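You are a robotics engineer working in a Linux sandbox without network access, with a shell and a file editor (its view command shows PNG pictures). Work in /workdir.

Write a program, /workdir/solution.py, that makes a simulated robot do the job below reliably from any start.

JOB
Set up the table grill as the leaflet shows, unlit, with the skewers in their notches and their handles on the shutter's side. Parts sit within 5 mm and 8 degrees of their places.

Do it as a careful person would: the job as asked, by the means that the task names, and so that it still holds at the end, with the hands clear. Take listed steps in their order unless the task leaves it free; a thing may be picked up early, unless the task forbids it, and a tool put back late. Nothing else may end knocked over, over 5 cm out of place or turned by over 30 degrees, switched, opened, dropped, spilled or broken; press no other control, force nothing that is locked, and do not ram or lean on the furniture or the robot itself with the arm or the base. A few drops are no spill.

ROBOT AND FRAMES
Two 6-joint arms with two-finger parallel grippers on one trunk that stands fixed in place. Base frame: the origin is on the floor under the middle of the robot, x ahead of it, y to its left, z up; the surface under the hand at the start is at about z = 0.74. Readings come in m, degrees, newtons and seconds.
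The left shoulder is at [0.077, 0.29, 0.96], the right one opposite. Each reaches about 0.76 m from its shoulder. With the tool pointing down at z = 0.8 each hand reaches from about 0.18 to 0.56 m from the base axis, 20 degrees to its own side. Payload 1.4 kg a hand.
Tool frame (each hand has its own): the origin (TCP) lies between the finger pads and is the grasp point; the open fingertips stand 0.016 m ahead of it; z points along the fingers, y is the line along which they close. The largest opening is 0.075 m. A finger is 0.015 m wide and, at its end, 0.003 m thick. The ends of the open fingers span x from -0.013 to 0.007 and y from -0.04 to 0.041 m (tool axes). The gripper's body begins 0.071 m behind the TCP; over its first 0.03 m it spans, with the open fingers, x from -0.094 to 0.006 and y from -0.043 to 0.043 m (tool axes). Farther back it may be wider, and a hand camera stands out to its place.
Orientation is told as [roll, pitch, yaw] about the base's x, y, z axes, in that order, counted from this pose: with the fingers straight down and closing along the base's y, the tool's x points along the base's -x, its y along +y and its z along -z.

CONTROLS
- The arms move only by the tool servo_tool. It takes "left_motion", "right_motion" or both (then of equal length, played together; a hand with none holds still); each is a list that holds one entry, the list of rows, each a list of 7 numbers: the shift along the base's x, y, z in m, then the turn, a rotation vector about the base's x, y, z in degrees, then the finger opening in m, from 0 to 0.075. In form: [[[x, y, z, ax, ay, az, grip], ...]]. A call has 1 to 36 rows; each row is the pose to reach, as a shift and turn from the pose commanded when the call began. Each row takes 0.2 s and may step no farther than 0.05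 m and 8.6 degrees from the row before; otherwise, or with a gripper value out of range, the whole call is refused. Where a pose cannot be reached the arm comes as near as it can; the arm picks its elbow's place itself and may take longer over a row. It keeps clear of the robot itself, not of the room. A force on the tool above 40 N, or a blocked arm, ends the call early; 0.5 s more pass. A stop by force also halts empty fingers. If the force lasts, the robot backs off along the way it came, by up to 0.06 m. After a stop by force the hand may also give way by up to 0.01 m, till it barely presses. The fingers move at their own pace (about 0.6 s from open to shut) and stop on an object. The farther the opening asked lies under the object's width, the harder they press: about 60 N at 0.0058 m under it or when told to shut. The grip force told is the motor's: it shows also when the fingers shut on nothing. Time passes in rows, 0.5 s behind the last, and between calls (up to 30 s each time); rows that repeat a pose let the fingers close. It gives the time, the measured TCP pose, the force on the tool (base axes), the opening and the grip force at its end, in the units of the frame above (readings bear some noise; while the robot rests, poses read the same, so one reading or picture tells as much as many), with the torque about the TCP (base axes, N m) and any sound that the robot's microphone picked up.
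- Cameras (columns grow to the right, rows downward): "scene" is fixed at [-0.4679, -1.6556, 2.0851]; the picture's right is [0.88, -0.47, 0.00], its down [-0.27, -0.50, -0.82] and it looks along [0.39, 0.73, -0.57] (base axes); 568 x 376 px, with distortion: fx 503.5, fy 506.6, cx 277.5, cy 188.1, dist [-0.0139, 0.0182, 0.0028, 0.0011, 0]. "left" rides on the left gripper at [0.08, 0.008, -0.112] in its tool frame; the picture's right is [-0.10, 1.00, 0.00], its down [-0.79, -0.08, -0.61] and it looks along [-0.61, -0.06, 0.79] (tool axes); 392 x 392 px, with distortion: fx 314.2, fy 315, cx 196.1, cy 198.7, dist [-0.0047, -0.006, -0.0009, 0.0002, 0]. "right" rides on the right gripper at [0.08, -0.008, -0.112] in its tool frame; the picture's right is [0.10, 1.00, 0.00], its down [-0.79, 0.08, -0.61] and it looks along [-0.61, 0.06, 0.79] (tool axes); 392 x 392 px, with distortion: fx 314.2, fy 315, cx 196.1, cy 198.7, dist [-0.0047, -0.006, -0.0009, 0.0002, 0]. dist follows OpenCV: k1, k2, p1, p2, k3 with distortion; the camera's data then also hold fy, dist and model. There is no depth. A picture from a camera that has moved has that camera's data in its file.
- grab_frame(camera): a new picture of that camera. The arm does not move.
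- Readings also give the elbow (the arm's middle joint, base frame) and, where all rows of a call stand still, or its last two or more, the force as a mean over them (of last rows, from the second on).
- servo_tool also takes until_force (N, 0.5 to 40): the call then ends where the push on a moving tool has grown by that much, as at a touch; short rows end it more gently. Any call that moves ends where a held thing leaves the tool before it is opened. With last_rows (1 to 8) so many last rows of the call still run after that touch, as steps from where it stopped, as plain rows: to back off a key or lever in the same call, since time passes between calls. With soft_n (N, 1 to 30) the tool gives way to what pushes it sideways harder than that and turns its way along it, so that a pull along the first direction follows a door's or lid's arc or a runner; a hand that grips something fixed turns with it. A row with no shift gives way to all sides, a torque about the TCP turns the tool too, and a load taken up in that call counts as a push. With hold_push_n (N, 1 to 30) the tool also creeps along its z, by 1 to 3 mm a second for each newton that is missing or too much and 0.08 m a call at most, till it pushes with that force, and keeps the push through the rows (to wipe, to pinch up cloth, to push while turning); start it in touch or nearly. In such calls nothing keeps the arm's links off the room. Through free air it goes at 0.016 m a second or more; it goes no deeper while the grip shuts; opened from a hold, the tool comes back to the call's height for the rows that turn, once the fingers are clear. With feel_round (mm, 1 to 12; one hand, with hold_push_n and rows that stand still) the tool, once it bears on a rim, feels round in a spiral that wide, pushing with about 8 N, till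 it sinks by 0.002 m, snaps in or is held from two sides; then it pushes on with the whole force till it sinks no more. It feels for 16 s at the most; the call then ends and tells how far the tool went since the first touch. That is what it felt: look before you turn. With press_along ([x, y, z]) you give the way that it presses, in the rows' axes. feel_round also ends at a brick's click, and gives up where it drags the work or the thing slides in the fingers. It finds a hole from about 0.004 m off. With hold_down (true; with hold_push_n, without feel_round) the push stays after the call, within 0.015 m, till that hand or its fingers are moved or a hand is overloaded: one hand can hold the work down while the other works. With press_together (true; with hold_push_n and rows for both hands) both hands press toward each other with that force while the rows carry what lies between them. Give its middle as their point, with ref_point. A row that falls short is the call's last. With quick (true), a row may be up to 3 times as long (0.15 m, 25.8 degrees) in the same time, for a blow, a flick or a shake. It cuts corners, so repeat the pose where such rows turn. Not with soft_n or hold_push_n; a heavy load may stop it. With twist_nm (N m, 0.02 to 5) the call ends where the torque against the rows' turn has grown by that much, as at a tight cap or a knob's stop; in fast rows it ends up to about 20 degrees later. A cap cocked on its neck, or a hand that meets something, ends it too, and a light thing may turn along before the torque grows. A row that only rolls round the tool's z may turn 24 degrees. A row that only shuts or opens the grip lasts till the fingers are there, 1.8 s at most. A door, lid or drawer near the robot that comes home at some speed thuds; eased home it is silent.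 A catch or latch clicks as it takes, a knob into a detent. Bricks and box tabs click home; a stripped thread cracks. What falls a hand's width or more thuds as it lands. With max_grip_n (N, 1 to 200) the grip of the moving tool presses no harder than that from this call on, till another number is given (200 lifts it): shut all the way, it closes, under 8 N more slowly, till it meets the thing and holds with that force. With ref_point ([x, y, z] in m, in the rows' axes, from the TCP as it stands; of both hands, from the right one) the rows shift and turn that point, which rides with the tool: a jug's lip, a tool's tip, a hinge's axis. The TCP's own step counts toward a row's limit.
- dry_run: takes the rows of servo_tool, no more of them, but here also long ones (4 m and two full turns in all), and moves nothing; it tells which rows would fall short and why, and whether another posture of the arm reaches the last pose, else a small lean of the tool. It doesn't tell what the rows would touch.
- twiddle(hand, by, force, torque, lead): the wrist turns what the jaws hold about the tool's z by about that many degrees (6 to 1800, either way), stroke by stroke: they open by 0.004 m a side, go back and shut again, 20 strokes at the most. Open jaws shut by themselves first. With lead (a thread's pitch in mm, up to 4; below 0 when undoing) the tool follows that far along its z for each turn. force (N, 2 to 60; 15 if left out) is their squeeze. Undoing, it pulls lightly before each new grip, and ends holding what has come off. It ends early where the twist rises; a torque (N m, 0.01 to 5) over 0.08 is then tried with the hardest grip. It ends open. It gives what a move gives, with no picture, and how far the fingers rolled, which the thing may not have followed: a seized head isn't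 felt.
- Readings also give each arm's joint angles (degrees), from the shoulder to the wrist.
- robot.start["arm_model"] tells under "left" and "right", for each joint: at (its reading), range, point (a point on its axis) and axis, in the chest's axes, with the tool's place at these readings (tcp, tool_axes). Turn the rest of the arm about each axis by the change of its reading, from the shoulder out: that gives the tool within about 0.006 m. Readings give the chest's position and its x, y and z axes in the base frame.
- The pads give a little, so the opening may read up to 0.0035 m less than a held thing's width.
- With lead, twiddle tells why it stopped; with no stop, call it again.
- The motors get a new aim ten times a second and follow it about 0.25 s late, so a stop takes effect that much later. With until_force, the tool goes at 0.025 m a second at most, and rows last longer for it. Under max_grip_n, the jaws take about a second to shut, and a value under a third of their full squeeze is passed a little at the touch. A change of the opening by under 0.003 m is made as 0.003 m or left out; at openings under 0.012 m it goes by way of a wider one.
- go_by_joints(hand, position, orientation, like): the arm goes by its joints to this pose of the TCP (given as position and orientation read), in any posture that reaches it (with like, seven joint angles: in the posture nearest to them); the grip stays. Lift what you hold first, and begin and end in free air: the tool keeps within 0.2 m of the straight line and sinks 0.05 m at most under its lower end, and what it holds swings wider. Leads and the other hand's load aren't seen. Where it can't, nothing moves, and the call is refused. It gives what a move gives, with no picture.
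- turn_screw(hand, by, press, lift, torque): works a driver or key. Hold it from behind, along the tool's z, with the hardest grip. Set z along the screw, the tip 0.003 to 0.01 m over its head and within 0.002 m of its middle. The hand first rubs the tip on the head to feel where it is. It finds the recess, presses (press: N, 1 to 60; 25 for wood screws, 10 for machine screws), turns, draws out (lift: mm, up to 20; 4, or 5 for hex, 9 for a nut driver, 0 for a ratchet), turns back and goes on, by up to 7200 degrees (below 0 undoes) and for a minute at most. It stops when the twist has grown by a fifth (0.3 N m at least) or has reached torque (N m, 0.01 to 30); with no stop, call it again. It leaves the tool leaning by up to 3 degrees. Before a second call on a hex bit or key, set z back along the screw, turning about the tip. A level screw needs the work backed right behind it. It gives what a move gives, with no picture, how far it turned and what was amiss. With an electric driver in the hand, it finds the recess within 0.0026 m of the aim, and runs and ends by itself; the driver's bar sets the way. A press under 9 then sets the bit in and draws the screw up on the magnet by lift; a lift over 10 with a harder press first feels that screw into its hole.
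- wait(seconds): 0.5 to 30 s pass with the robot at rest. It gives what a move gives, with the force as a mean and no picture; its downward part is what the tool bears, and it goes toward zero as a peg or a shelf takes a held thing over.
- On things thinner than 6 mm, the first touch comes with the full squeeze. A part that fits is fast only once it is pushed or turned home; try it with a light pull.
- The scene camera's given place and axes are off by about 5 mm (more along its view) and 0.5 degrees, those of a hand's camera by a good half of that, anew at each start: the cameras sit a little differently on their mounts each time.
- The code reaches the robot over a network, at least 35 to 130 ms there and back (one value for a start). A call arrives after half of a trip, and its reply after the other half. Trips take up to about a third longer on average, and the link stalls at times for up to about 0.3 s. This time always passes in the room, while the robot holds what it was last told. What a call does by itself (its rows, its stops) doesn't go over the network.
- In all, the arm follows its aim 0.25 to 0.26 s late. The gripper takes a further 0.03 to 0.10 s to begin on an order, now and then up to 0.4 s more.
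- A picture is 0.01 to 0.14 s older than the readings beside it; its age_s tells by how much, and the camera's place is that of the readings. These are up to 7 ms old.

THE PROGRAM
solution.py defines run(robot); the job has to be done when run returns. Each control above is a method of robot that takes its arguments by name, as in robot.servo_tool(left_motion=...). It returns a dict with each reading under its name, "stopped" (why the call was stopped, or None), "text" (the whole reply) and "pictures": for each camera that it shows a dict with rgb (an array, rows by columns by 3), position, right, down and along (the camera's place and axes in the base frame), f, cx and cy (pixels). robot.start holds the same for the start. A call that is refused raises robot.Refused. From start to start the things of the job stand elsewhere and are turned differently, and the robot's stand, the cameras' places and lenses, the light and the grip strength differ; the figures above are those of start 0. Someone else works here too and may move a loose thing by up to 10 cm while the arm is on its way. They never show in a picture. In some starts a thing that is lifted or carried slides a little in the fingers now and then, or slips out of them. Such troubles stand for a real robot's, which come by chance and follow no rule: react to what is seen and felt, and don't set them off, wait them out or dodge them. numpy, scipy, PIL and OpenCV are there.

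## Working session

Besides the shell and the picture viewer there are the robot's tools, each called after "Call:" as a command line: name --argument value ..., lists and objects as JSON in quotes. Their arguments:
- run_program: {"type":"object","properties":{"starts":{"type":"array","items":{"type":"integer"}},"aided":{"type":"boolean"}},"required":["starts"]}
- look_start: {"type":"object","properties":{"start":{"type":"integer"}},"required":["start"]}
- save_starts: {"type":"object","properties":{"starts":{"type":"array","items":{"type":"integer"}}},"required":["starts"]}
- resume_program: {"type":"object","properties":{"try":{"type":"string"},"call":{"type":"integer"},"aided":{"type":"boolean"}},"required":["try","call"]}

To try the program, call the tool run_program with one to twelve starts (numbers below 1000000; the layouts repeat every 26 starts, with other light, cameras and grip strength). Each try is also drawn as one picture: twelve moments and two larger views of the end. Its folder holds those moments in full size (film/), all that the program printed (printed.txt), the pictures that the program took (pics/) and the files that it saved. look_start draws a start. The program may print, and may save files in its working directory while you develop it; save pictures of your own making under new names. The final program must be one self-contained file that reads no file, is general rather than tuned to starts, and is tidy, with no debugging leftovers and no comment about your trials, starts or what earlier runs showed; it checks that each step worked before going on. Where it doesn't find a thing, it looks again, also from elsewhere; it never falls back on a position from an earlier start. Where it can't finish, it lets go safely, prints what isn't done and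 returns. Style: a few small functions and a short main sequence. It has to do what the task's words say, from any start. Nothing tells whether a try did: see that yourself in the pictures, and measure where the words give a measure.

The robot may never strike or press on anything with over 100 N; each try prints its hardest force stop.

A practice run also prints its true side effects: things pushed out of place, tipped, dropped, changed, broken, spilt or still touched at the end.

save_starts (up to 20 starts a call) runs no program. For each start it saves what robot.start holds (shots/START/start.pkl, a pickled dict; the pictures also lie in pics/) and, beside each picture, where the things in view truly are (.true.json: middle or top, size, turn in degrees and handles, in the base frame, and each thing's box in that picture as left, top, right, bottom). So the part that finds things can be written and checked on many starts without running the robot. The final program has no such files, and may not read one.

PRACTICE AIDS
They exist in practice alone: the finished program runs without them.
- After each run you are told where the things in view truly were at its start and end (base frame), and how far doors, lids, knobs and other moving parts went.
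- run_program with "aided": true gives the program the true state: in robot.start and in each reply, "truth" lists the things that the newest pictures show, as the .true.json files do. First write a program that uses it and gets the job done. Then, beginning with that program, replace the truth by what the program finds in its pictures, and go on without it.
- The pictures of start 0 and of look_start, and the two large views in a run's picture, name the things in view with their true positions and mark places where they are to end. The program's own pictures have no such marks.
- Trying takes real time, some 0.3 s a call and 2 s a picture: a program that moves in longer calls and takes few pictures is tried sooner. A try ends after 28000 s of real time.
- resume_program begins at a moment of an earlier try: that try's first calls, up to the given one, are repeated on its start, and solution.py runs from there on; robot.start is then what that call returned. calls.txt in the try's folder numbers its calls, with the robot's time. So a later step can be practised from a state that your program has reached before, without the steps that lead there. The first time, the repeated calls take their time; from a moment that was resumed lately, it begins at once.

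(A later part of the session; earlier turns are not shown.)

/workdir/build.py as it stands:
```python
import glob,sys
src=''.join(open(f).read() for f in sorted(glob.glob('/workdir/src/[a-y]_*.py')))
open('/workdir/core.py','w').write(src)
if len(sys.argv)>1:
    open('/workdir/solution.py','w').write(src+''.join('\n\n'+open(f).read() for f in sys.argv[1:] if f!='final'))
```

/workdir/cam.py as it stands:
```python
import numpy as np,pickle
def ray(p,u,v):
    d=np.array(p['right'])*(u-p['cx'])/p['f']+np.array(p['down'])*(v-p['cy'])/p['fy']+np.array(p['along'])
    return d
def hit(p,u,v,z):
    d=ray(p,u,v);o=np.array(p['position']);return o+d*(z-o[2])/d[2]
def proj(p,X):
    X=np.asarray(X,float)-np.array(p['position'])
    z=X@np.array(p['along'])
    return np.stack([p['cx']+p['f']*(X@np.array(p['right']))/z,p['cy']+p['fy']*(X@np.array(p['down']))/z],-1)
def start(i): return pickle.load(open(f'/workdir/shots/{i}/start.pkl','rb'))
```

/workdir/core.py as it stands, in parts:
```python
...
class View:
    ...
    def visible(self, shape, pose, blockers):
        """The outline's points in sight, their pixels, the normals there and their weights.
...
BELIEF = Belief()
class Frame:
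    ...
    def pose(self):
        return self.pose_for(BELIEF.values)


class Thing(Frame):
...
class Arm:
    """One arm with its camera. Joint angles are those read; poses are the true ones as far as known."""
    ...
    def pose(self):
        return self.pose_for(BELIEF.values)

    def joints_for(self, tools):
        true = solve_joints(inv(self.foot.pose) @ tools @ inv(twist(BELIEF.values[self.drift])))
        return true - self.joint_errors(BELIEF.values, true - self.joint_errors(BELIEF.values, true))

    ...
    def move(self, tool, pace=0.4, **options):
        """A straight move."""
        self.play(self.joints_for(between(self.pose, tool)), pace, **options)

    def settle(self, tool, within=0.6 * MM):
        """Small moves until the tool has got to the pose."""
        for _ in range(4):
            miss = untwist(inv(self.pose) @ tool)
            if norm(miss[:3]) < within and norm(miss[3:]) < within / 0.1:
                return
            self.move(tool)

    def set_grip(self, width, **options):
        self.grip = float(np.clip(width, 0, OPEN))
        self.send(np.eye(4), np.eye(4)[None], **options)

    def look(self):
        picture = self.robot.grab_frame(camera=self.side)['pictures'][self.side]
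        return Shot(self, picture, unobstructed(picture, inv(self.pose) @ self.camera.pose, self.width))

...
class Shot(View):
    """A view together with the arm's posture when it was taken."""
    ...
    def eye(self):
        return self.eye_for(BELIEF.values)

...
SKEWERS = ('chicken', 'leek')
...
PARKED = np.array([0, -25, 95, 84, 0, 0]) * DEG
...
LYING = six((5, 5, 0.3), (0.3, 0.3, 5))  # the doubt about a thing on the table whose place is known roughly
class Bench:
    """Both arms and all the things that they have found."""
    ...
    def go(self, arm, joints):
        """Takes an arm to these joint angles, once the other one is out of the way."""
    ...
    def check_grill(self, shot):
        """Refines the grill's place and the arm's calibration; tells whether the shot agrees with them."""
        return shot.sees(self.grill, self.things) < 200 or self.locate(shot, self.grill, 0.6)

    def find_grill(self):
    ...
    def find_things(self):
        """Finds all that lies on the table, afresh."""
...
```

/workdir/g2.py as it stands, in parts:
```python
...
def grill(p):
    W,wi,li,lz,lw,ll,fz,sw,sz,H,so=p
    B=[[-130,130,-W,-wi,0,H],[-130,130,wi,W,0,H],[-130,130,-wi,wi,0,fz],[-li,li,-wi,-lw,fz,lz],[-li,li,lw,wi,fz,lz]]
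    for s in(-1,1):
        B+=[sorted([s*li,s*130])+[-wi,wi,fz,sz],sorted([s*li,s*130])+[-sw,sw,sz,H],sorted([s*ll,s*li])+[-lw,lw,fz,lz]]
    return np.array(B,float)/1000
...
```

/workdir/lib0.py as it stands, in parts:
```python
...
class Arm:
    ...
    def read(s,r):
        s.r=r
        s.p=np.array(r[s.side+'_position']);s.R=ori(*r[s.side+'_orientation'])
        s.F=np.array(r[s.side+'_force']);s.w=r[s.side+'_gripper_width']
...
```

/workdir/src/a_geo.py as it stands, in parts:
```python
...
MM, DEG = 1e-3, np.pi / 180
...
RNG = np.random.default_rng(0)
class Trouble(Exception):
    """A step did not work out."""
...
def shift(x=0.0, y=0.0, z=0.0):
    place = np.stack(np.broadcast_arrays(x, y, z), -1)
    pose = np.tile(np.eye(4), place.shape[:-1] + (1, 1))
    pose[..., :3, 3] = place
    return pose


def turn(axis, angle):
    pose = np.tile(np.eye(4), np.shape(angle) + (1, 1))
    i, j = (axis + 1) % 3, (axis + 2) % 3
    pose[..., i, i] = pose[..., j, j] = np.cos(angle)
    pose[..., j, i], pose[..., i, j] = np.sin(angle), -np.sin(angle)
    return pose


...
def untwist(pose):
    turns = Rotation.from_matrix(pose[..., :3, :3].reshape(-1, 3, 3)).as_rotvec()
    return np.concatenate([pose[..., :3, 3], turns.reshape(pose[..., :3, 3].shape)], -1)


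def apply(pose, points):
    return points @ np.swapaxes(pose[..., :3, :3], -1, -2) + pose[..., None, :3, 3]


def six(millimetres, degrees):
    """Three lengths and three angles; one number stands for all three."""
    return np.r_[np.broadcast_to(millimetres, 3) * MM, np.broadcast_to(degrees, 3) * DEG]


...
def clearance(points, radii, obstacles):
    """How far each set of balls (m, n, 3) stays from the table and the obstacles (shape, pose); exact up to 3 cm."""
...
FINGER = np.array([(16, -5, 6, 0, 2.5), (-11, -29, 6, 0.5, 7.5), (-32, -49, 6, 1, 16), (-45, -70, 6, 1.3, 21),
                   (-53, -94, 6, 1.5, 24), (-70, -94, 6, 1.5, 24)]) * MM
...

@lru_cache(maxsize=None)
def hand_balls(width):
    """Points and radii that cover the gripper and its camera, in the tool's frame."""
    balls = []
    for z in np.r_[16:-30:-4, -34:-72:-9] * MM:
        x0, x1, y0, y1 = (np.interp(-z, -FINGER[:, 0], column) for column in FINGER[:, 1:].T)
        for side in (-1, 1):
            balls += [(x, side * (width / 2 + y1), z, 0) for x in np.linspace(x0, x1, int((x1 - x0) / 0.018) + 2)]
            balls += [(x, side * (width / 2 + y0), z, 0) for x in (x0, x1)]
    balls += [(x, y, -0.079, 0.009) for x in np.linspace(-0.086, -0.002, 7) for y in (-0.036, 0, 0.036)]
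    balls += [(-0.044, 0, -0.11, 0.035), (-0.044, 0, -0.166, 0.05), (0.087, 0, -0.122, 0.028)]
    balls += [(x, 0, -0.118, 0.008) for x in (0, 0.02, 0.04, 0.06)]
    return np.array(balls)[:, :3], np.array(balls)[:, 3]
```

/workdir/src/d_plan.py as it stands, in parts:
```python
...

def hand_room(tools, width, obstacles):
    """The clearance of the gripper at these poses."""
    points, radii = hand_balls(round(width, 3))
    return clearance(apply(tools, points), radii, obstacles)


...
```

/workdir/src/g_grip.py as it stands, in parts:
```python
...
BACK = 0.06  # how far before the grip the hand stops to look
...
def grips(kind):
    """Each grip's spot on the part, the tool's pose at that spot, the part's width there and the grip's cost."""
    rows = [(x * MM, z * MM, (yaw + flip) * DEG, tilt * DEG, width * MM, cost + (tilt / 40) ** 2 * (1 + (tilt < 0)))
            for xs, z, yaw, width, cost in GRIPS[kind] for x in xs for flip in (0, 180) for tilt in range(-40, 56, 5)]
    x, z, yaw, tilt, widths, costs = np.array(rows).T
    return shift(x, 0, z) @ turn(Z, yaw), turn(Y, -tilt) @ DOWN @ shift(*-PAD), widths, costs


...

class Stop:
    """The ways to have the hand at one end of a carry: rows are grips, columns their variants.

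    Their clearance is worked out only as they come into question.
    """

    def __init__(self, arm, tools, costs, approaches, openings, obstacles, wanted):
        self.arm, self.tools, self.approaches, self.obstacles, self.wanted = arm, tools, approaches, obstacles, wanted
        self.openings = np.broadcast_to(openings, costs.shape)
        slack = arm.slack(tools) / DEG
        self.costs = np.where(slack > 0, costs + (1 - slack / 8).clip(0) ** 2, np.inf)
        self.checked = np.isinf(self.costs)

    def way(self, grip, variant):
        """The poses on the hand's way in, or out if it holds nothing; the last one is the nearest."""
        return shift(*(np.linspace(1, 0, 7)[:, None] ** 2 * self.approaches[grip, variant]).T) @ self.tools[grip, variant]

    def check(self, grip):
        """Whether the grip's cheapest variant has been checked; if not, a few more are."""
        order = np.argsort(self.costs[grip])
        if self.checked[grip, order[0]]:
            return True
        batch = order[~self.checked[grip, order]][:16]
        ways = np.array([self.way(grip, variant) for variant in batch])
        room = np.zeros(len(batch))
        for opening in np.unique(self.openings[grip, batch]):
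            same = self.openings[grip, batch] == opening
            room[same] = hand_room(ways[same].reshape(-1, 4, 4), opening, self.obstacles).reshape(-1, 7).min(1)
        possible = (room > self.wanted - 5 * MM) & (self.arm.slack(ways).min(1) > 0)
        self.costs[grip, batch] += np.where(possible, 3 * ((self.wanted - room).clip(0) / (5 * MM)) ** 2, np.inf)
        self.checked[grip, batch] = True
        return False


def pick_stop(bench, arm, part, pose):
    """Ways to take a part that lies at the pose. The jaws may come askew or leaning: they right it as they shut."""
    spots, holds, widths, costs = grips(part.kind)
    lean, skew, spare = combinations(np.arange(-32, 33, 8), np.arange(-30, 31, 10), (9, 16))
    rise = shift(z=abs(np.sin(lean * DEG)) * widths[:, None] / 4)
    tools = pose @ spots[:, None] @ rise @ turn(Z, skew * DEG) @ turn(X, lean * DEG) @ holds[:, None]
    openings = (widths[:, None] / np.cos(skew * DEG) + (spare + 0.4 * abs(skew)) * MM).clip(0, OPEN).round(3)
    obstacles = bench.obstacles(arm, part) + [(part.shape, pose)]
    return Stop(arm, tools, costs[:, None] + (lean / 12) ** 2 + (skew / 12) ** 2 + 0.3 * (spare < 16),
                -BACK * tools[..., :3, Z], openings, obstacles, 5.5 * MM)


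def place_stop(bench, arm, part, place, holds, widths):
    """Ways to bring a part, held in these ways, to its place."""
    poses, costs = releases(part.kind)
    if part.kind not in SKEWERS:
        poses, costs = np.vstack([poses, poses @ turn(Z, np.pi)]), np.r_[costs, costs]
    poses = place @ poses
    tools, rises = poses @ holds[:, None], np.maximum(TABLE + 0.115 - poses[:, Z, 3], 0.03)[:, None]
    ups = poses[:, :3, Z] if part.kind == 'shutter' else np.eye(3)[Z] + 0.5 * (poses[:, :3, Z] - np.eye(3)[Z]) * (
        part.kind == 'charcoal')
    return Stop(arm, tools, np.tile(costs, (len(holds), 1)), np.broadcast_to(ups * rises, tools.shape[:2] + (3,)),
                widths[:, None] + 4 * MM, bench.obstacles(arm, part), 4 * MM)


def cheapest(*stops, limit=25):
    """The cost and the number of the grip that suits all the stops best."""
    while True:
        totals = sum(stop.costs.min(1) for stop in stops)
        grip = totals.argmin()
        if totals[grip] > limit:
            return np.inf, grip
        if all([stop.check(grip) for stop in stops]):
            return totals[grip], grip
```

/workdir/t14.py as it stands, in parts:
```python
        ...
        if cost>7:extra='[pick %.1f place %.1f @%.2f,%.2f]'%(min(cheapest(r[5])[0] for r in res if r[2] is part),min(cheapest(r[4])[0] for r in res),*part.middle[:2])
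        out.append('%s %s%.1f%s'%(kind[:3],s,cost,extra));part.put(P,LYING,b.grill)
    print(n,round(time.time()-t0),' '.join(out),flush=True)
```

View /workdir/view/a.png

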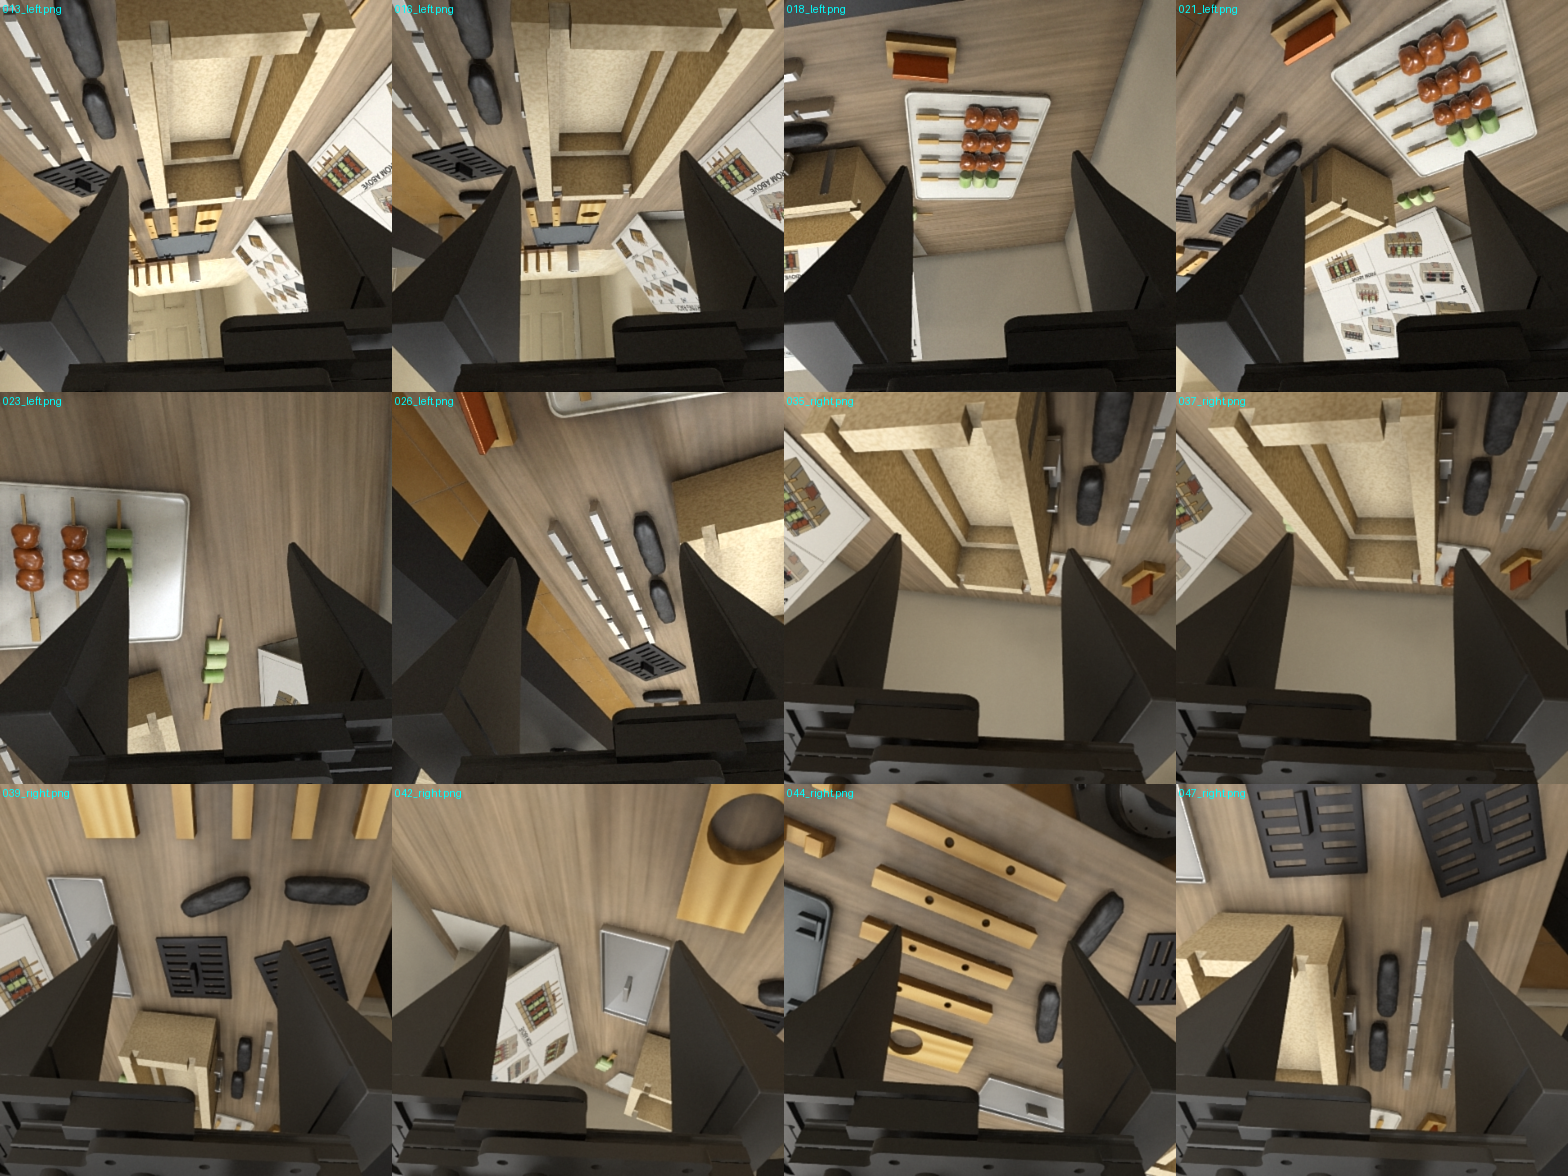

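```bash
cd /workdir; python - <<'E'
s=open('src/g_grip.py').read()
a=s.index('class Stop:');b=s.index('def pick_stop')
s=s[:a]+'''class Stop:
    """The ways to have the hand at one end of a carry: rows are grips, columns their variants.

    Their clearance is worked out only as they come into question.
    """

    def __init__(self, arm, part, pose, tools, costs, approaches, openings, obstacles, wanted):
        self.arm, self.part, self.pose, self.tools, self.obstacles, self.wanted = arm, part, pose, tools, obstacles, wanted
        self.openings = np.broadcast_to(openings, costs.shape)
        self.approaches = np.broadcast_to(approaches, costs.shape + (3,))
        slack = arm.slack(tools) / DEG
        self.costs = np.where(slack > 0, costs + (1 - slack / 8).clip(0) ** 2, np.inf)
        self.checked, self.least = np.isinf(self.costs), self.costs.min(1)

    def best(self, grip):
        """The tool's pose, the way that it comes from and its opening, in the grip's cheapest variant."""
        variant = grip, self.costs[grip].argmin()
        return self.tools[variant], self.approaches[variant], self.openings[variant]

    def check(self, grip):
        """Whether the grip's cheapest variant has been checked; if not, a few more are."""
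        order = np.argsort(self.costs[grip])
        if self.checked[grip, order[0]]:
            return True
        batch = grip, order[~self.checked[grip, order]][:32]
        room = hand_room(self.tools[batch], self.openings[batch], self.obstacles)
        good = np.flatnonzero(room > self.wanted - 5 * MM)
        offsets = np.linspace(0.15, 1, 6)[:, None, None] ** 2 * self.approaches[batch][good]
        ways = shift(*np.moveaxis(offsets, -1, 0)) @ self.tools[batch][good]
        on_way = hand_room(ways.reshape(-1, 4, 4), np.tile(self.openings[batch][good], 6), self.obstacles).reshape(6, -1)
        room[good] = np.minimum(room[good], np.where(self.arm.slack(ways) > 0, on_way, -1).min(0))
        lack = (self.wanted - room).clip(0) / (5 * MM)
        self.costs[batch] += np.where(lack < 1, 3 * lack ** 2, np.inf)
        self.checked[batch], self.least[grip] = True, self.costs[grip].min()
        return False


'''+s[b:]
s=s.replace("return Stop(arm, tools, costs[:, None]","return Stop(arm, part, pose, tools, costs[:, None]")
s=s.replace('''    return Stop(arm, tools, np.tile(costs, (len(holds), 1)), np.broadcast_to(ups * rises, tools.shape[:2] + (3,)),
                widths''','''    return Stop(arm, part, place, tools, np.tile(costs, (len(holds), 1)), ups * rises,
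                widths''')
s=s[:s.index('def cheapest')]+'''def cheapest(plans, limit=25):
    """The cheapest plan's cost, its first carry and the grip for that. A plan is a list of carries, a carry of stops."""
    while True:
        totals = [[sum(stop.least for stop in carry) for carry in plan] for plan in plans]
        costs = [sum(map(np.min, total)) + 4 * (len(total) - 1) for total in totals]
        if min(costs, default=np.inf) > limit:
            return np.inf, None, None
        best = np.argmin(costs)
        if all([stop.check(total.argmin()) for carry, total in zip(plans[best], totals[best]) for stop in carry]):
            return costs[best], plans[best][0], totals[best][0].argmin()
'''
open('src/g_grip.py','w').write(s)

s=open('src/a_geo.py').read()
a=s.index('@lru_cache(maxsize=None)\ndef hand_balls')
s=s[:a]+'''@lru_cache(maxsize=None)
def hand_balls():
    """Points that cover the shut gripper and its camera in the tool's frame, how they move as it opens, and radii."""
    balls = []
    for z, side in itertools.product(np.r_[16:-30:-4, -34:-72:-9] * MM, (-1, 1)):
        x0, x1, y0, y1 = (np.interp(-z, -FINGER[:, 0], column) for column in FINGER[:, 1:].T)
        balls += [(x, side * y1, z, side / 2, 0) for x in np.linspace(x0, x1, int((x1 - x0) / 0.018) + 2)]
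        balls += [(x, side * y0, z, side / 2, 0) for x in (x0, x1)]
    balls += [(x, y, -0.079, 0, 0.009) for x in np.linspace(-0.086, -0.002, 7) for y in (-0.036, 0, 0.036)]
    balls += [(-0.044, 0, -0.11, 0, 0.035), (-0.044, 0, -0.166, 0, 0.05), (0.087, 0, -0.122, 0, 0.028)]
    balls = np.array(balls + [(x, 0, -0.118, 0, 0.008) for x in (0, 0.02, 0.04, 0.06)])
    return balls[:, :3], balls[:, 3:4] * (0, 1, 0), balls[:, 4]
'''
open('src/a_geo.py','w').write(s)
s=open('src/d_plan.py').read()
s=s.replace('''def hand_room(tools, width, obstacles):
    """The clearance of the gripper at these poses."""
    points, radii = hand_balls(round(width, 3))
    return clearance(apply(tools, points), radii, obstacles)''','''def hand_room(tools, widths, obstacles):
    """The clearance of the gripper at these poses and openings."""
    points, spreading, radii = hand_balls()
    return clearance(apply(tools, points + spreading * np.reshape(widths, (-1, 1, 1))), radii, obstacles)''')
open('src/d_plan.py','w').write(s)
E
cat > src/h_hand.py <<'E'


# ---------------------------------------------------------------- taking and placing

# The leaflet's steps: each part's kind and its place, seen from the grill.
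STEPS = ([('shutter', shift(0, -70.2 * MM, 16.6 * MM)), ('pan', shift(0, 0, 20.5 * MM))]
         + [('grate', shift(x * MM, 0, 46 * MM)) for x in (-56, 56)]
         + [('charcoal', shift(x * MM, y * MM, 51.3 * MM)) for y in (23.5, -23.5) for x in (-56, 56)]
         + [('rail', shift(0, y * MM, 86.6 * MM)) for y in (43, -43)]
         + [(kind, shift(x * MM, 0, 95.6 * MM) @ turn(Z, 90 * DEG)) for kind, x in zip(3 * SKEWERS, range(-88, 89, 44))])
MOUTHS = {'shutter': 45 * MM, 'pan': 0.1, 'grate': 0.1, 'rail': 0.1}  # the height at which a part enters its guides


def plan_carry(bench, parts, place):
    """The first carry of the best way to get one of the parts to the place."""
    spots, holds, widths, _ = grips(parts[0].kind)
    picks = [pick_stop(bench, arm, part, part.pose) for part in parts for arm in bench.arms]
    ends = {arm: place_stop(bench, arm, parts[0], place, spots @ holds, widths) for arm in bench.arms}
    cost, carry, grip = cheapest([[(pick, ends[pick.arm])] for pick in picks])
    if not carry:
        raise Trouble('no way to bring the %s to its place' % parts[0].kind)
    return carry, grip


def take(bench, pick, grip):
    """Grips the part and lifts it."""
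    arm, part = pick.arm, pick.part
    tool, _, opening = pick.best(grip)
    spot, hold, width, _ = (table[grip] for table in grips(part.kind))
    grasp = inv(pick.pose) @ tool
    arm.set_grip(opening)
    bench.go(arm, arm.joints_for(tool @ shift(z=-BACK)))
    for back in (0.02, 0):
        shot = arm.look()
        if not bench.locate(shot, part):
            raise Trouble('the %s is not where it was' % part.kind)
        arm.move(part.pose @ grasp @ shift(z=-back))
    arm.settle(part.pose @ grasp, MM)
    arm.set_grip(0)
    if not width - 4.5 * MM < arm.width < width + 6 * MM:
        raise Trouble('the %s was not gripped well' % part.kind)
    across = abs(spot[X, Y]) > 0.5
    arm.held = part
    part.put(inv(spot @ hold), six((0.5, 2, 2), (3, 1, 1)) if across else six((2, 0.5, 2), (1, 3, 1)), arm)
    arm.move(shift(z=0.04) @ arm.pose)
    bench.locate(arm.look(), part)


def put(bench, arm, place):
    """Brings the held part to a place, given as seen from the grill, and lets it go."""
    part = arm.held
    stop = place_stop(bench, arm, part, bench.grill.pose @ place, (inv(part.pose) @ arm.pose)[None], np.array([arm.width + 2 * MM]))
    if not cheapest([[(stop,)]])[1]:
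        raise Trouble('no way to put the %s down as it is held' % part.kind)
    tool, rise, opening = stop.best(0)
    release = inv(bench.grill.pose) @ tool @ inv(arm.pose) @ part.pose

    def aim(up):
        return shift(*up) @ bench.grill.pose @ release @ inv(part.pose) @ arm.pose
    bench.go(arm, arm.joints_for(aim(rise)))
    above = np.array([0, 0, MOUTHS.get(part.kind, 0) - release[Z, 3]]).clip(0) + (0, 0, 7 * MM)
    for up in (above, 0 * above):
        shot = arm.look()
        bench.locate(shot, part)
        bench.check_grill(shot)
        arm.settle(aim(above))
    arm.move(aim(0 * above), 0.2)
    arm.look()
    arm.held = None
    part.put(place, six(2, 2), bench.grill)
    arm.set_grip(opening)
    arm.move(shift(*rise) @ arm.pose)
    bench.locate(arm.look(), part)
E
cat > x_dbg.py <<'E'
# ---- debugging harness (not part of the final program)
import pickle,time,os,traceback,sys
from PIL import Image,ImageDraw
np.set_printoptions(precision=1,suppress=True,linewidth=200)
KIND={'ash pan':'pan','fire grate':'grate','charcoal stick':'charcoal','vent shutter':'shutter','skewer rail':'rail','chicken skewer':'chicken','leek skewer':'leek','clay table grill':'grill','shutter holder':'holder','skewer platter':'platter'}
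class D: n=0;truth=[];bench=None;t0=time.time();c0=time.process_time();f=None;last=None
def log(*a):
    D.f=D.f or open('log.txt','w');print('[%d]'%D.n,*a,file=D.f,flush=True)
class Spy:
    def __init__(s,r):s.r=r;s.start=r.start;s.Refused=r.Refused
    def __getattr__(s,k):
        def f(**a):
            r=getattr(s.r,k)(**a);D.n+=1;D.last=r
            if k=='grab_frame':D.truth=r.get('truth',[])
            if r.get('stopped'):log('STOPPED',r['stopped'])
            t=r.get('text','')
            for l in t.split('\n'):
                if any(w in l for w in('sound','thud','click','heard','leaves','left the')):log('TEXT',l[:200])
            return r
        return f
def s6(T):v=untwist(T)/six(1,1);return '(%.1f %.1f %.1f|%.1f %.1f %.1f)'%tuple(v)
def overlay(shot,thing,share):
    if not hasattr(shot,'im'):shot.im=Image.fromarray(shot.picture['rgb']).resize((784,784),Image.BICUBIC);shot.n=D.n
    back=inv(shot.eye);b=D.bench
    others=[o for o in ([b.grill]+b.things if b and b.grill else []) if o is not thing]
    px=shot.visible(thing.shape,back@thing.pose,[(o.shape,back@o.pose) for o in others])[1]
    d=ImageDraw.Draw(shot.im)
    for u,v in px*2+0.5:d.rectangle((u-.5,v-.5,u+.5,v+.5),fill=(0,255,0) if thing.kind!='grill' else (255,0,255))
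    os.makedirs('ov',exist_ok=True);shot.im.save('ov/%03d.jpg'%shot.n,quality=88)
    return len(px)
_locate=Shot.locate
def locate(shot,thing,others=(),least=0.5):
    before=inv(shot.eye)@thing.pose
    share=_locate(shot,thing,others,least)
    if least<=1 and thing.kind!='hand':
        n=overlay(shot,thing,share);after=inv(shot.eye)@thing.pose
        tr=[np.array(t['centre']) for t in D.truth if KIND.get(t['name'])==thing.kind]
        e=min((thing.middle-t for t in tr),key=norm)*1000 if tr else ''
        log('  loc',shot.arm.side[0],thing.kind,'%.2f'%share,n,'moved',s6(inv(before)@after),'vs truth',e)
    return share
Shot.locate=locate
def traced(owner,name,after=None):
    f=getattr(owner,name) if owner else globals()[name]
    def g(*a,**k):
        t=time.process_time()
        try:r=f(*a,**k)
        except Trouble as e:
            if not getattr(e,'told',0):log('TROUBLE in',name,':',e);e.told=1
            raise
        if after:after(r,time.process_time()-t,*a,**k)
        return r
    if owner:setattr(owner,name,g)
    else:globals()[name]=g
traced(Arm,'move',lambda r,t,arm,tool,*a,**k:log('  move miss(base)',(arm.pose-tool)[:3,3]*1000,'rot',untwist(inv(tool)@arm.pose)[3:]/DEG,'F',arm.force))
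traced(Arm,'set_grip',lambda r,t,arm,w,**k:log('  grip %.1f -> %.1f'%(w*1000,arm.width*1000)))
traced(Bench,'go',lambda r,t,b,arm,j:log('  go',arm.side[0],j/DEG,'miss',(arm.joints-j)/DEG,'%.1fs'%t))
traced(None,'cheapest',lambda r,t,*a,**k:log('  cheapest %.1f %.1fs'%(r[0],t)))
traced(Bench,'find_things',lambda r,t,b:log('things',Counter(t.kind for t in b.things),'%.0fs'%t))
_init=Bench.__init__
def init(b,robot):D.bench=b;_init(b,robot)
Bench.__init__=init
def checkpoint(extra=None):
    b=D.bench;rs=[a.robot for a in b.arms]
    for a in b.arms:a.robot=None
    ids={id(o):i for i,o in enumerate(b.arms+[b.grill]+b.things)}
    def fr(f):return (f.slots,f.base,ids.get(id(f.carrier)))
    st=dict(n=D.n,v=BELIEF.values,s=BELIEF.spread,rng=RNG.bit_generator.state,extra=extra,things=[(t.kind,fr(t)) for t in [b.grill]+b.things],
        arms=[dict(camera=fr(a.camera),held=ids.get(id(a.held)),**{k:getattr(a,k) for k in('joints','grip','width','reading','lens')}) for a in b.arms])
    os.makedirs('ck',exist_ok=True);pickle.dump(st,open('ck/%d.pkl'%D.n,'wb'))
    for a,r in zip(b.arms,rs):a.robot=r
    log('CHECKPOINT',extra,'cpu %.0f wall %.0f'%(time.process_time()-D.c0,time.time()-D.t0))
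def restore(st,robot):
    b=Bench.__new__(Bench);D.bench=b;D.n=st['n']
    if robot is not None:robot.start=dict(robot.start,pictures={s:a['lens'] for s,a in zip(('left','right'),st['arms'])})
    b.arms=[Arm(robot,s) for s in('left','right')]
    T=[Thing(k,np.eye(4),LYING) for k,_ in st['things']];b.grill,b.things=T[0],T[1:];objs=b.arms+T
    def fr(f,v):f.slots,f.base,f.carrier=v[0],v[1],None if v[2] is None else objs[v[2]]
    for t,(_,v) in zip(T,st['things']):fr(t,v)
    for a,s in zip(b.arms,st['arms']):
        fr(a.camera,s['camera']);a.held=None if s['held'] is None else objs[s['held']]
        for k in('joints','grip','width','reading','lens'):setattr(a,k,s[k])
    BELIEF.values,BELIEF.spread=st['v'],st['s'];RNG.bit_generator.state=st['rng']
    return b
E
cat > x_main.py <<'E'
def run(robot):
    robot=Spy(robot)
    bench=Bench(robot)
    try:
        bench.find_grill();bench.find_things()
        for i,(kind,place) in enumerate(STEPS):
            checkpoint((i,kind))
            parts=[t for t in bench.things if t.kind==kind and not t.carrier]
            try:
                (pick,end),grip=plan_carry(bench,parts,bench.grill.pose@place)
                take(bench,pick,grip)
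                put(bench,pick.arm,place)
                log('PLACED',kind,s6(inv(place)@inv(bench.grill.pose)@pick.part.pose))
            except Trouble as e:
                log('FAILED',kind,e);print('failed',i,kind,e)
                if any(a.held for a in bench.arms):break
                for a in bench.arms:
                    if a.grip==0:a.set_grip(a.width+0.01)
        for a in bench.arms:bench.go(a,PARKED)
    except Exception:
        traceback.print_exc(file=sys.stdout)
E
python build.py x_dbg.py x_main.py; cat > t15.py <<'E'
from t14 import *
for n in map(int,sys.argv[1:]):
    b=bench(n);out=[];t0=time.time()
    for kind,P in STEPS:
        parts=[t for t in b.things if t.kind==kind and not t.carrier]
        try:
            (pk,pl),g=plan_carry(b,parts,b.grill.pose@P);part=pk.part;out.append('%s %s%.1f'%(kind[:3],pk.arm.side[0],pk.least[g]+pl.least[g]))
        except Trouble:part=parts[0];out.append(kind[:3]+' -')
        part.put(P,LYING,b.grill)
    print(n,round(time.time()-t0),' '.join(out),flush=True)
E
export OMP_NUM_THREADS=1; python t15.py 2 4 12
```

```text
2 26 shu l1.0 pan r0.9 gra l0.1 gra r0.3 cha l1.9 cha r2.0 cha l2.5 cha r1.8 rai l0.4 rai l0.1 chi l0.0 lee l0.0 chi l0.0 lee l1.2 chi l0.0
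4 16 shu l1.0 pan l1.9 gra l0.0 gra l0.0 cha l1.4 cha l2.0 cha l2.4 cha l4.3 rai l0.1 rai l0.1 chi l0.0 lee l0.0 chi l0.0 lee l2.0 chi l0.8
12 24 shu l1.0 pan r0.2 gra l0.0 gra r0.0 cha l1.8 cha r1.4 cha l2.8 cha r14.7 rai l0.1 rai l0.6 chi l0.0 lee l0.0 chi l0.0 lee l1.1 chi l0.0
```

Call:
run_program --starts '[0,2]' --aided true

```text
start 0: the program ran to its end; ended at 484 s after 383 calls; force stops 0; side effects: gr skewer0 broken; gr skewer1 broken; gr skewer2 broken; gr skewer3 broken; gr skewer4 broken; picture: runs/012_start0/film.png
truly, at the start (base frame, m): ash pan middle [0.57, -0.258, 0.752], turned -84.0 degrees; fire grate middle [0.273, -0.205, 0.752], turned 126.0 degrees; fire grate middle [0.419, -0.192, 0.752], turned -92.0 degrees; charcoal stick middle [0.293, -0.326, 0.751], turned -14.0 degrees; charcoal stick middle [0.45, -0.353, 0.751], turned 6.0 degrees; charcoal stick middle [0.593, -0.063, 0.751], turned 124.0 degrees; charcoal stick middle [0.342, 0.009, 0.751], turned -69.0 degrees; vent shutter middle [0.251, 0.286, 0.766], turned -91.0 degrees; skewer rail middle [0.249, 0.02, 0.752], turned 96.0 degrees; skewer rail middle [0.296, 0.013, 0.752], turned -90.0 degrees; chicken skewer middle [0.335, 0.241, 0.754], turned 176.0 degrees; leek skewer middle [0.484, 0.276, 0.754], turned 0.0 degrees; leek skewer middle [0.532, 0.276, 0.754], turned 0.0 degrees; chicken skewer middle [0.606, 0.209, 0.75], turned 170.0 degrees; clay table grill middle [0.46, 0.013, 0.79], turned -90.0 degrees; shutter holder middle [0.251, 0.286, 0.748], turned -91.0 degrees
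truly, at the end (base frame, m): ash pan middle [0.467, 0.015, 0.785], turned 90.0 degrees; fire grate middle [0.465, 0.07, 0.81], turned 91.0 degrees; fire grate middle [0.465, -0.043, 0.803], turned 90.0 degrees; charcoal stick middle [0.293, -0.326, 0.751], turned -14.0 degrees; charcoal stick middle [0.488, -0.045, 0.809], turned 89.0 degrees; charcoal stick middle [0.593, -0.063, 0.751], turned 124.0 degrees; charcoal stick middle [0.489, 0.07, 0.816], turned -91.0 degrees; vent shutter middle [0.396, 0.012, 0.779], turned -90.0 degrees; skewer rail middle [0.509, 0.016, 0.839], turned 90.0 degrees; skewer rail middle [0.423, 0.014, 0.839], turned -90.0 degrees; leek skewer middle [0.449, -0.029, 0.846], turned -91.0 degrees; chicken skewer middle [0.449, 0.014, 0.846], turned -89.0 degrees; leek skewer middle [0.447, 0.059, 0.846], turned -90.0 degrees; chicken skewer middle [0.448, -0.074, 0.846], turned -89.0 degrees; shutter holder middle [0.252, 0.286, 0.748], turned -91.0 degrees; drilled slat middle [0.256, -0.479, 0.75], turned 0.0 degrees
failed 6 charcoal the charcoal is not where it was
failed 7 charcoal the charcoal is not where it was

start 2: the program ran to its end; ended at 198 s after 144 calls; force stops 0; side effects: none; picture: runs/012_start2/film.png
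truly, at the start (base frame, m): ash pan middle [0.57, -0.198, 0.752], turned 89.0 degrees; fire grate middle [0.281, -0.158, 0.752], turned 114.0 degrees; fire grate middle [0.428, -0.162, 0.752], turned -86.0 degrees; charcoal stick middle [0.279, -0.29, 0.751], turned -2.0 degrees; charcoal stick middle [0.397, -0.278, 0.751], turned 24.0 degrees; charcoal stick middle [0.36, 0.121, 0.751], turned -90.0 degrees; charcoal stick middle [0.351, 0.018, 0.751], turned -90.0 degrees; vent shutter middle [0.268, 0.321, 0.766], turned -106.0 degrees; skewer rail middle [0.268, 0.057, 0.752], turned -88.0 degrees; skewer rail middle [0.317, 0.065, 0.752], turned -90.0 degrees; chicken skewer middle [0.369, 0.372, 0.754], turned -13.0 degrees; leek skewer middle [0.51, 0.341, 0.754], turned -13.0 degrees; chicken skewer middle [0.416, 0.362, 0.754], turned -13.0 degrees; leek skewer middle [0.605, 0.169, 0.75], turned -15.0 degrees; chicken skewer middle [0.463, 0.351, 0.754], turned -13.0 degrees; shutter holder middle [0.268, 0.321, 0.748], turned -106.0 degrees
truly, at the end (base frame, m): ash pan middle [0.467, 0.069, 0.785], turned 90.0 degrees; fire grate middle [0.263, -0.182, 0.752], turned 113.0 degrees; fire grate middle [0.428, -0.162, 0.752], turned -86.0 degrees; charcoal stick middle [0.279, -0.29, 0.751], turned -2.0 degrees; charcoal stick middle [0.461, -0.269, 0.752], turned 53.0 degrees; charcoal stick middle [0.36, 0.121, 0.751], turned -90.0 degrees; charcoal stick middle [0.489, 0.11, 0.794], turned -92.0 degrees; vent shutter middle [0.396, 0.063, 0.779], turned 90.0 degrees; skewer rail middle [0.268, 0.057, 0.752], turned -88.0 degrees; skewer rail middle [0.317, 0.065, 0.752], turned -90.0 degrees; leek skewer middle [0.605, 0.169, 0.75], turned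 -15.0 degrees; drilled slat middle [0.256, -0.429, 0.75], turned 0.0 degrees; drilled slat middle [0.312, -0.429, 0.75], turned 0.0 degrees; drilled slat middle [0.368, -0.429, 0.75], turned 0.0 degrees; drilled slat middle [0.424, -0.429, 0.75], turned 0.0 degrees; skewer platter middle [0.463, 0.35, 0.744], turned -103.0 degrees
failed 2 grate the grate is not where it was
failed 3 grate the grate is not where it was
failed 5 charcoal the right arm was stopped on its way: stopped in row 4 (right hand): the held thing left the tool; the commanded pose is now the measured one
```

View /workdir/runs/012_start0/film.png

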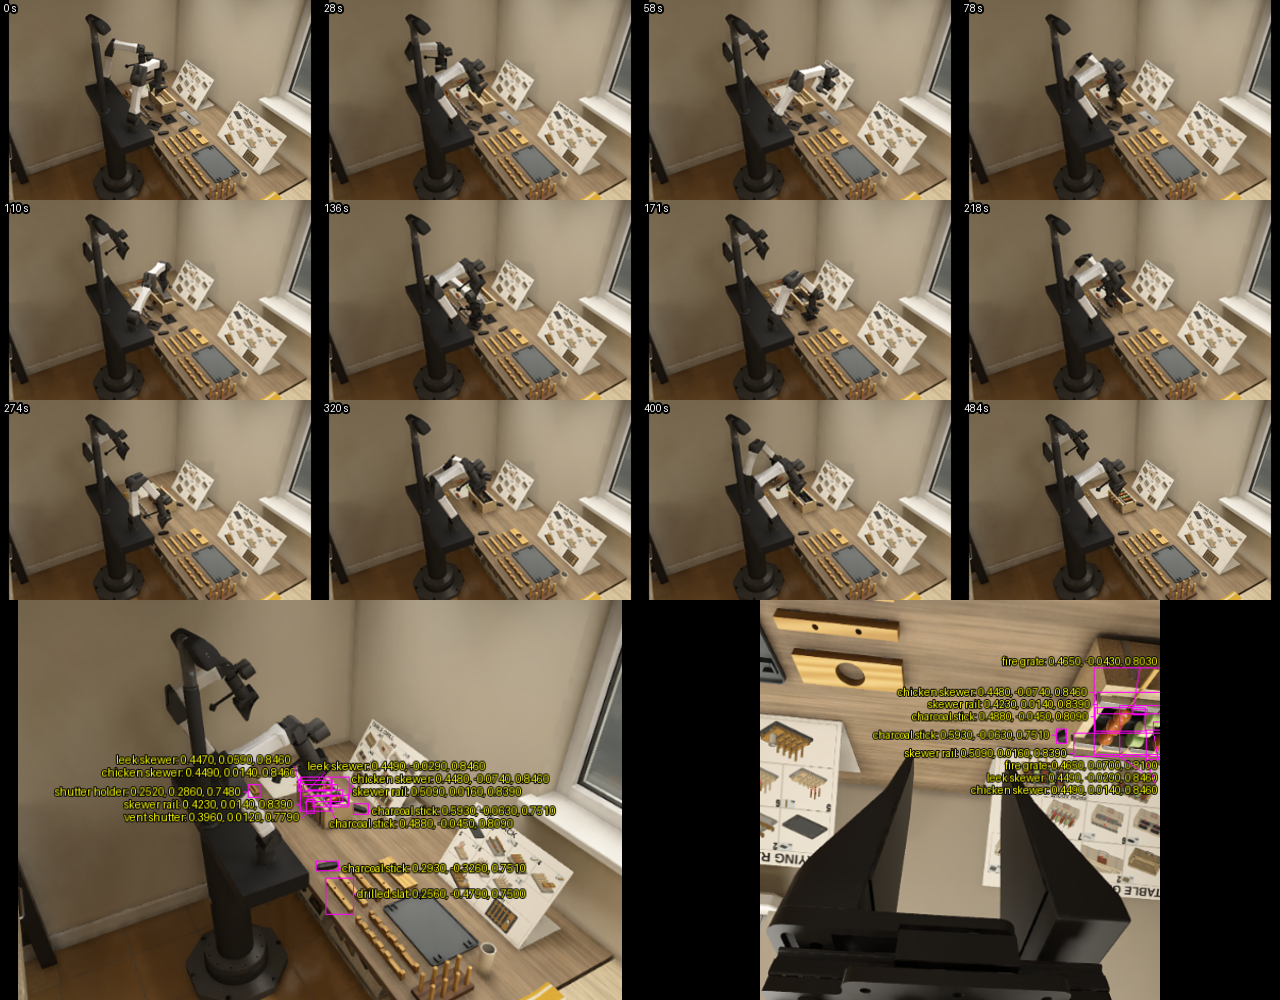

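```bash
cd /workdir/runs/012_start0; grep -n -A52 "CHECKPOINT (0" log.txt | cut -c1-150; grep -E "PLACED|FAILED|CHECKP|TEXT|STOP" log.txt
```

```text
28:[32] CHECKPOINT (0, 'shutter') cpu 13 wall 67
29-[32]   cheapest 1.0 1.4s
30-[33]   grip 22.0 -> 22.3
31-[35]   go l [-16.1  -7.6 141.9  47.   -0.1  73.2] miss [-0.3 -0.3  0.2 -0.  -0.  -0.6] 0.2s
32-[36]   loc l shutter 0.90 162 moved (1.1 1.9 2.9|-0.1 0.3 -0.4) vs truth [1.2 2.6 0.7]
33-[37]   move miss(base) [0.  0.4 0. ] rot [ 0.4  0.  -0.2] F [-0.8  0.2  0.8]
34-[38]   loc l shutter 0.71 159 moved (0.9 0.1 -0.6|-0.4 0.2 -0.7) vs truth [1.  2.  0.6]
35-[39]   move miss(base) [-0.2 -0.8  0.4] rot [0.  0.2 0.4] F [0.  0.6 1.8]
36-[40]   grip 0.0 -> 5.3
37-[41]   move miss(base) [ 0.6 -0.4 -0.9] rot [-0.1  0.   0. ] F [ 0.  -0.5 -2.3]
38-[42]   loc l shutter 0.86 88 moved (-0.2 0.1 1.8|-1.3 -0.4 0.0) vs truth [1.1 1.6 2.5]
39-[42]   cheapest 1.0 0.0s
40-[43]   go l [-50.6  35.4  77.   60.3 -10.7  39.3] miss [ 0.  -0.3  0.3  0.2  0.2  0.4] 0.5s
41-[44]   loc l shutter 0.95 88 moved (-0.1 0.1 0.4|-0.0 -0.1 0.0) vs truth [1.3 1.4 3.4]
42-[44]   loc l grill 0.95 435 moved (2.8 -0.5 0.3|0.0 -0.4 -0.2) vs truth [2.2 1.6 3. ]
43-[45]   move miss(base) [ 0.2 -0.8  0.9] rot [-0.3 -0.1 -0.5] F [-3.   3.5 -2. ]
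44-[46]   move miss(base) [ 0.6 -0.7  0.4] rot [-0.2 -0.1 -0.3] F [ 0.4 -0.2 -0.5]
45-[47]   move miss(base) [ 0.6 -0.1 -0.2] rot [ 0.2 -0.2  0.4] F [-0.4  0.7 -0.3]
46-[48]   move miss(base) [-1.   0.2 -1.5] rot [ 0.3 -0.1  0.5] F [-1.3  2.2 -0.2]
47-[49]   loc l shutter 0.94 89 moved (-0.0 0.0 0.2|0.0 -0.1 -0.1) vs truth [2.3 3.9 3.7]
48-[49]   loc l grill 0.91 321 moved (-0.5 0.7 0.3|0.1 -0.1 0.1) vs truth [2.3 1.5 3. ]
49-[50]   move miss(base) [-0.2 -1.2  0.9] rot [ 0.  -0.2 -0. ] F [-3.   3.5 -0.9]
50-[51]   move miss(base) [-0.1 -0.1  0.4] rot [ 0.1 -0.  -0.1] F [ 0.2 -0.6  0.3]
51-[52]   move miss(base) [-0.   0.8  2.8] rot [-0.3 -0.1 -0. ] F [-0.9 -0.2  3.9]
52-[54]   grip 11.3 -> 11.2
53-[55]   move miss(base) [ 0.5  1.  -5.8] rot [0.1 0.2 0.3] F [ 0.4  0.4 -1.4]
54-[56]   loc l shutter 0.83 129 moved (2.1 0.4 0.3|-0.7 0.5 0.1) vs truth [2.2 0.4 0.2]
55-[56] PLACED shutter (1.8 0.4 0.2|-0.7 0.5 0.1)
56-[56] CHECKPOINT (1, 'pan') cpu 17 wall 120
57-[56]   cheapest 0.2 0.4s
58-[57]   grip 21.0 -> 20.5
59-[59]   go r [ 6.2 65.6 38.3 74.9 13.5 90.2] miss [ 0.  -0.1  0.1 -0.1 -0.3 -0.1] 0.2s
60-[60]   loc r pan 0.74 347 moved (0.8 -6.1 -1.3|0.0 -0.6 -0.3) vs truth [ 1.4 -1.7 -0.1]
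61-[61]   move miss(base) [-1.2  0.1 -0.4] rot [ 0.3  0.  -0.2] F [ 1.8  0.7 -0.3]
62-[62]   loc r pan 0.67 320 moved (-1.0 0.6 0.8|0.2 0.3 -0.1) vs truth [ 1.4 -1.5 -0.1]
63-[63]   move miss(base) [ 0.7 -1.2  0.1] rot [-0.2 -0.3  0.1] F [-6.2 -0.3  0.8]
64-[64]   move miss(base) [ 1.1 -0.9 -0.4] rot [-0.1 -0.1  0.1] F [-4.9 -0.7  0.9]
65-[65]   move miss(base) [-0.2 -0.2 -1.1] rot [-0.  -0.1 -0. ] F [1.5 0.1 1. ]
66-[66]   move miss(base) [-0.3 -0.  -0.9] rot [-0.  -0.1 -0. ] F [ 1.5  0.7 -0.1]
67-[67]   grip 0.0 -> 5.6
68-[68]   move miss(base) [-2.3  0.  -4.4] rot [ 0.5  0.  -0.1] F [ 0.9 -0.5 -2.3]
69-[69]   loc r pan 0.75 279 moved (-0.3 0.1 -0.7|0.2 -0.9 -0.1) vs truth [ 1.8 -0.9  1.6]
70-[69]   cheapest 0.0 0.1s
71-[71]   go r [ 37.7  59.9  35.8  74.  -12.2 -51.4] miss [-0.1  2.2 -4.9  3.2  0.1  0.1] 2.8s
72-[72]   loc r pan 0.63 276 moved (0.1 -0.0 0.3|-0.0 0.2 0.1) vs truth [2.5 3.  1.6]
73-[73]   move miss(base) [-1.6 -1.7 -2. ] rot [-0.6  0.4  0.2] F [ 5.5  4.2 -1.1]
74-[74]   move miss(base) [ 0.1  0.9 -0.2] rot [ 0.2 -0.2 -0.2] F [ 5.1  3.5 -0.9]
75-[75]   move miss(base) [-0.7  0.1 -0.2] rot [ 0.1 -0.2 -0.2] F [ 6.2  3.4 -0.4]
76-[76]   move miss(base) [2.1 1.3 3.5] rot [ 0.2 -0.2 -0.2] F [-5.2 -4.3 -1.2]
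77-[77]   loc r pan 0.62 276 moved (0.0 -0.0 0.2|-0.0 0.0 0.0) vs truth [ 2.3  1.1 -0.4]
78-[78]   move miss(base) [-1.8 -1.4 -3.9] rot [-0.4  0.3 -0. ] F [ 4.7  3.4 -1.3]
79-[79]   move miss(base) [0.8 0.7 2. ] rot [ 0.3 -0.2 -0.2] F [-1.7 -2.6 -1.5]
80-[80]   move miss(base) [0.3 0.8 1.1] rot [ 0.1 -0.2  0.1] F [-5.8 -4.3 -2.3]
[32] CHECKPOINT (0, 'shutter') cpu 13 wall 67
[56] PLACED shutter (1.8 0.4 0.2|-0.7 0.5 0.1)
[56] CHECKPOINT (1, 'pan') cpu 17 wall 120
[86] PLACED pan (-0.7 0.1 2.3|-1.7 2.8 0.7)
[86] CHECKPOINT (2, 'grate') cpu 22 wall 187
[112] PLACED grate (1.4 -0.6 8.7|0.4 -2.3 0.2)
[112] CHECKPOINT (3, 'grate') cpu 26 wall 247
[139] PLACED grate (-0.6 -0.4 2.1|1.1 5.7 -0.7)
[139] CHECKPOINT (4, 'charcoal') cpu 34 wall 322
[164] PLACED charcoal (-0.8 -0.2 0.2|0.0 -0.5 0.3)
[164] CHECKPOINT (5, 'charcoal') cpu 44 wall 390
[190] PLACED charcoal (-3.5 -1.5 2.6|0.5 -0.4 -1.1)
[190] CHECKPOINT (6, 'charcoal') cpu 48 wall 446
[195] FAILED charcoal the charcoal is not where it was
[195] CHECKPOINT (7, 'charcoal') cpu 52 wall 459
[198] FAILED charcoal the charcoal is not where it was
[198] CHECKPOINT (8, 'rail') cpu 53 wall 465
[226] PLACED rail (-2.6 0.7 -0.0|-0.1 -0.1 -0.1)
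[226] CHECKPOINT (9, 'rail') cpu 56 wall 515
[252] PLACED rail (-1.2 -0.4 -0.2|0.0 -0.0 -0.1)
[252] CHECKPOINT (10, 'chicken') cpu 59 wall 565
[277] PLACED chicken (0.4 2.2 -0.3|-2.0 -1.5 3.0)
[277] CHECKPOINT (11, 'leek') cpu 66 wall 620
[302] PLACED leek (-2.5 1.4 0.5|-0.8 -0.5 0.3)
[302] CHECKPOINT (12, 'chicken') cpu 72 wall 680
[328] PLACED chicken (1.2 0.4 -1.5|-1.2 -0.1 0.7)
[328] CHECKPOINT (13, 'leek') cpu 76 wall 733
[352] PLACED leek (-2.8 -0.6 2.9|-0.4 0.1 -1.1)
[352] CHECKPOINT (14, 'chicken') cpu 83 wall 794
[381] PLACED chicken (-0.6 0.0 -1.5|-2.4 -0.0 1.2)
```

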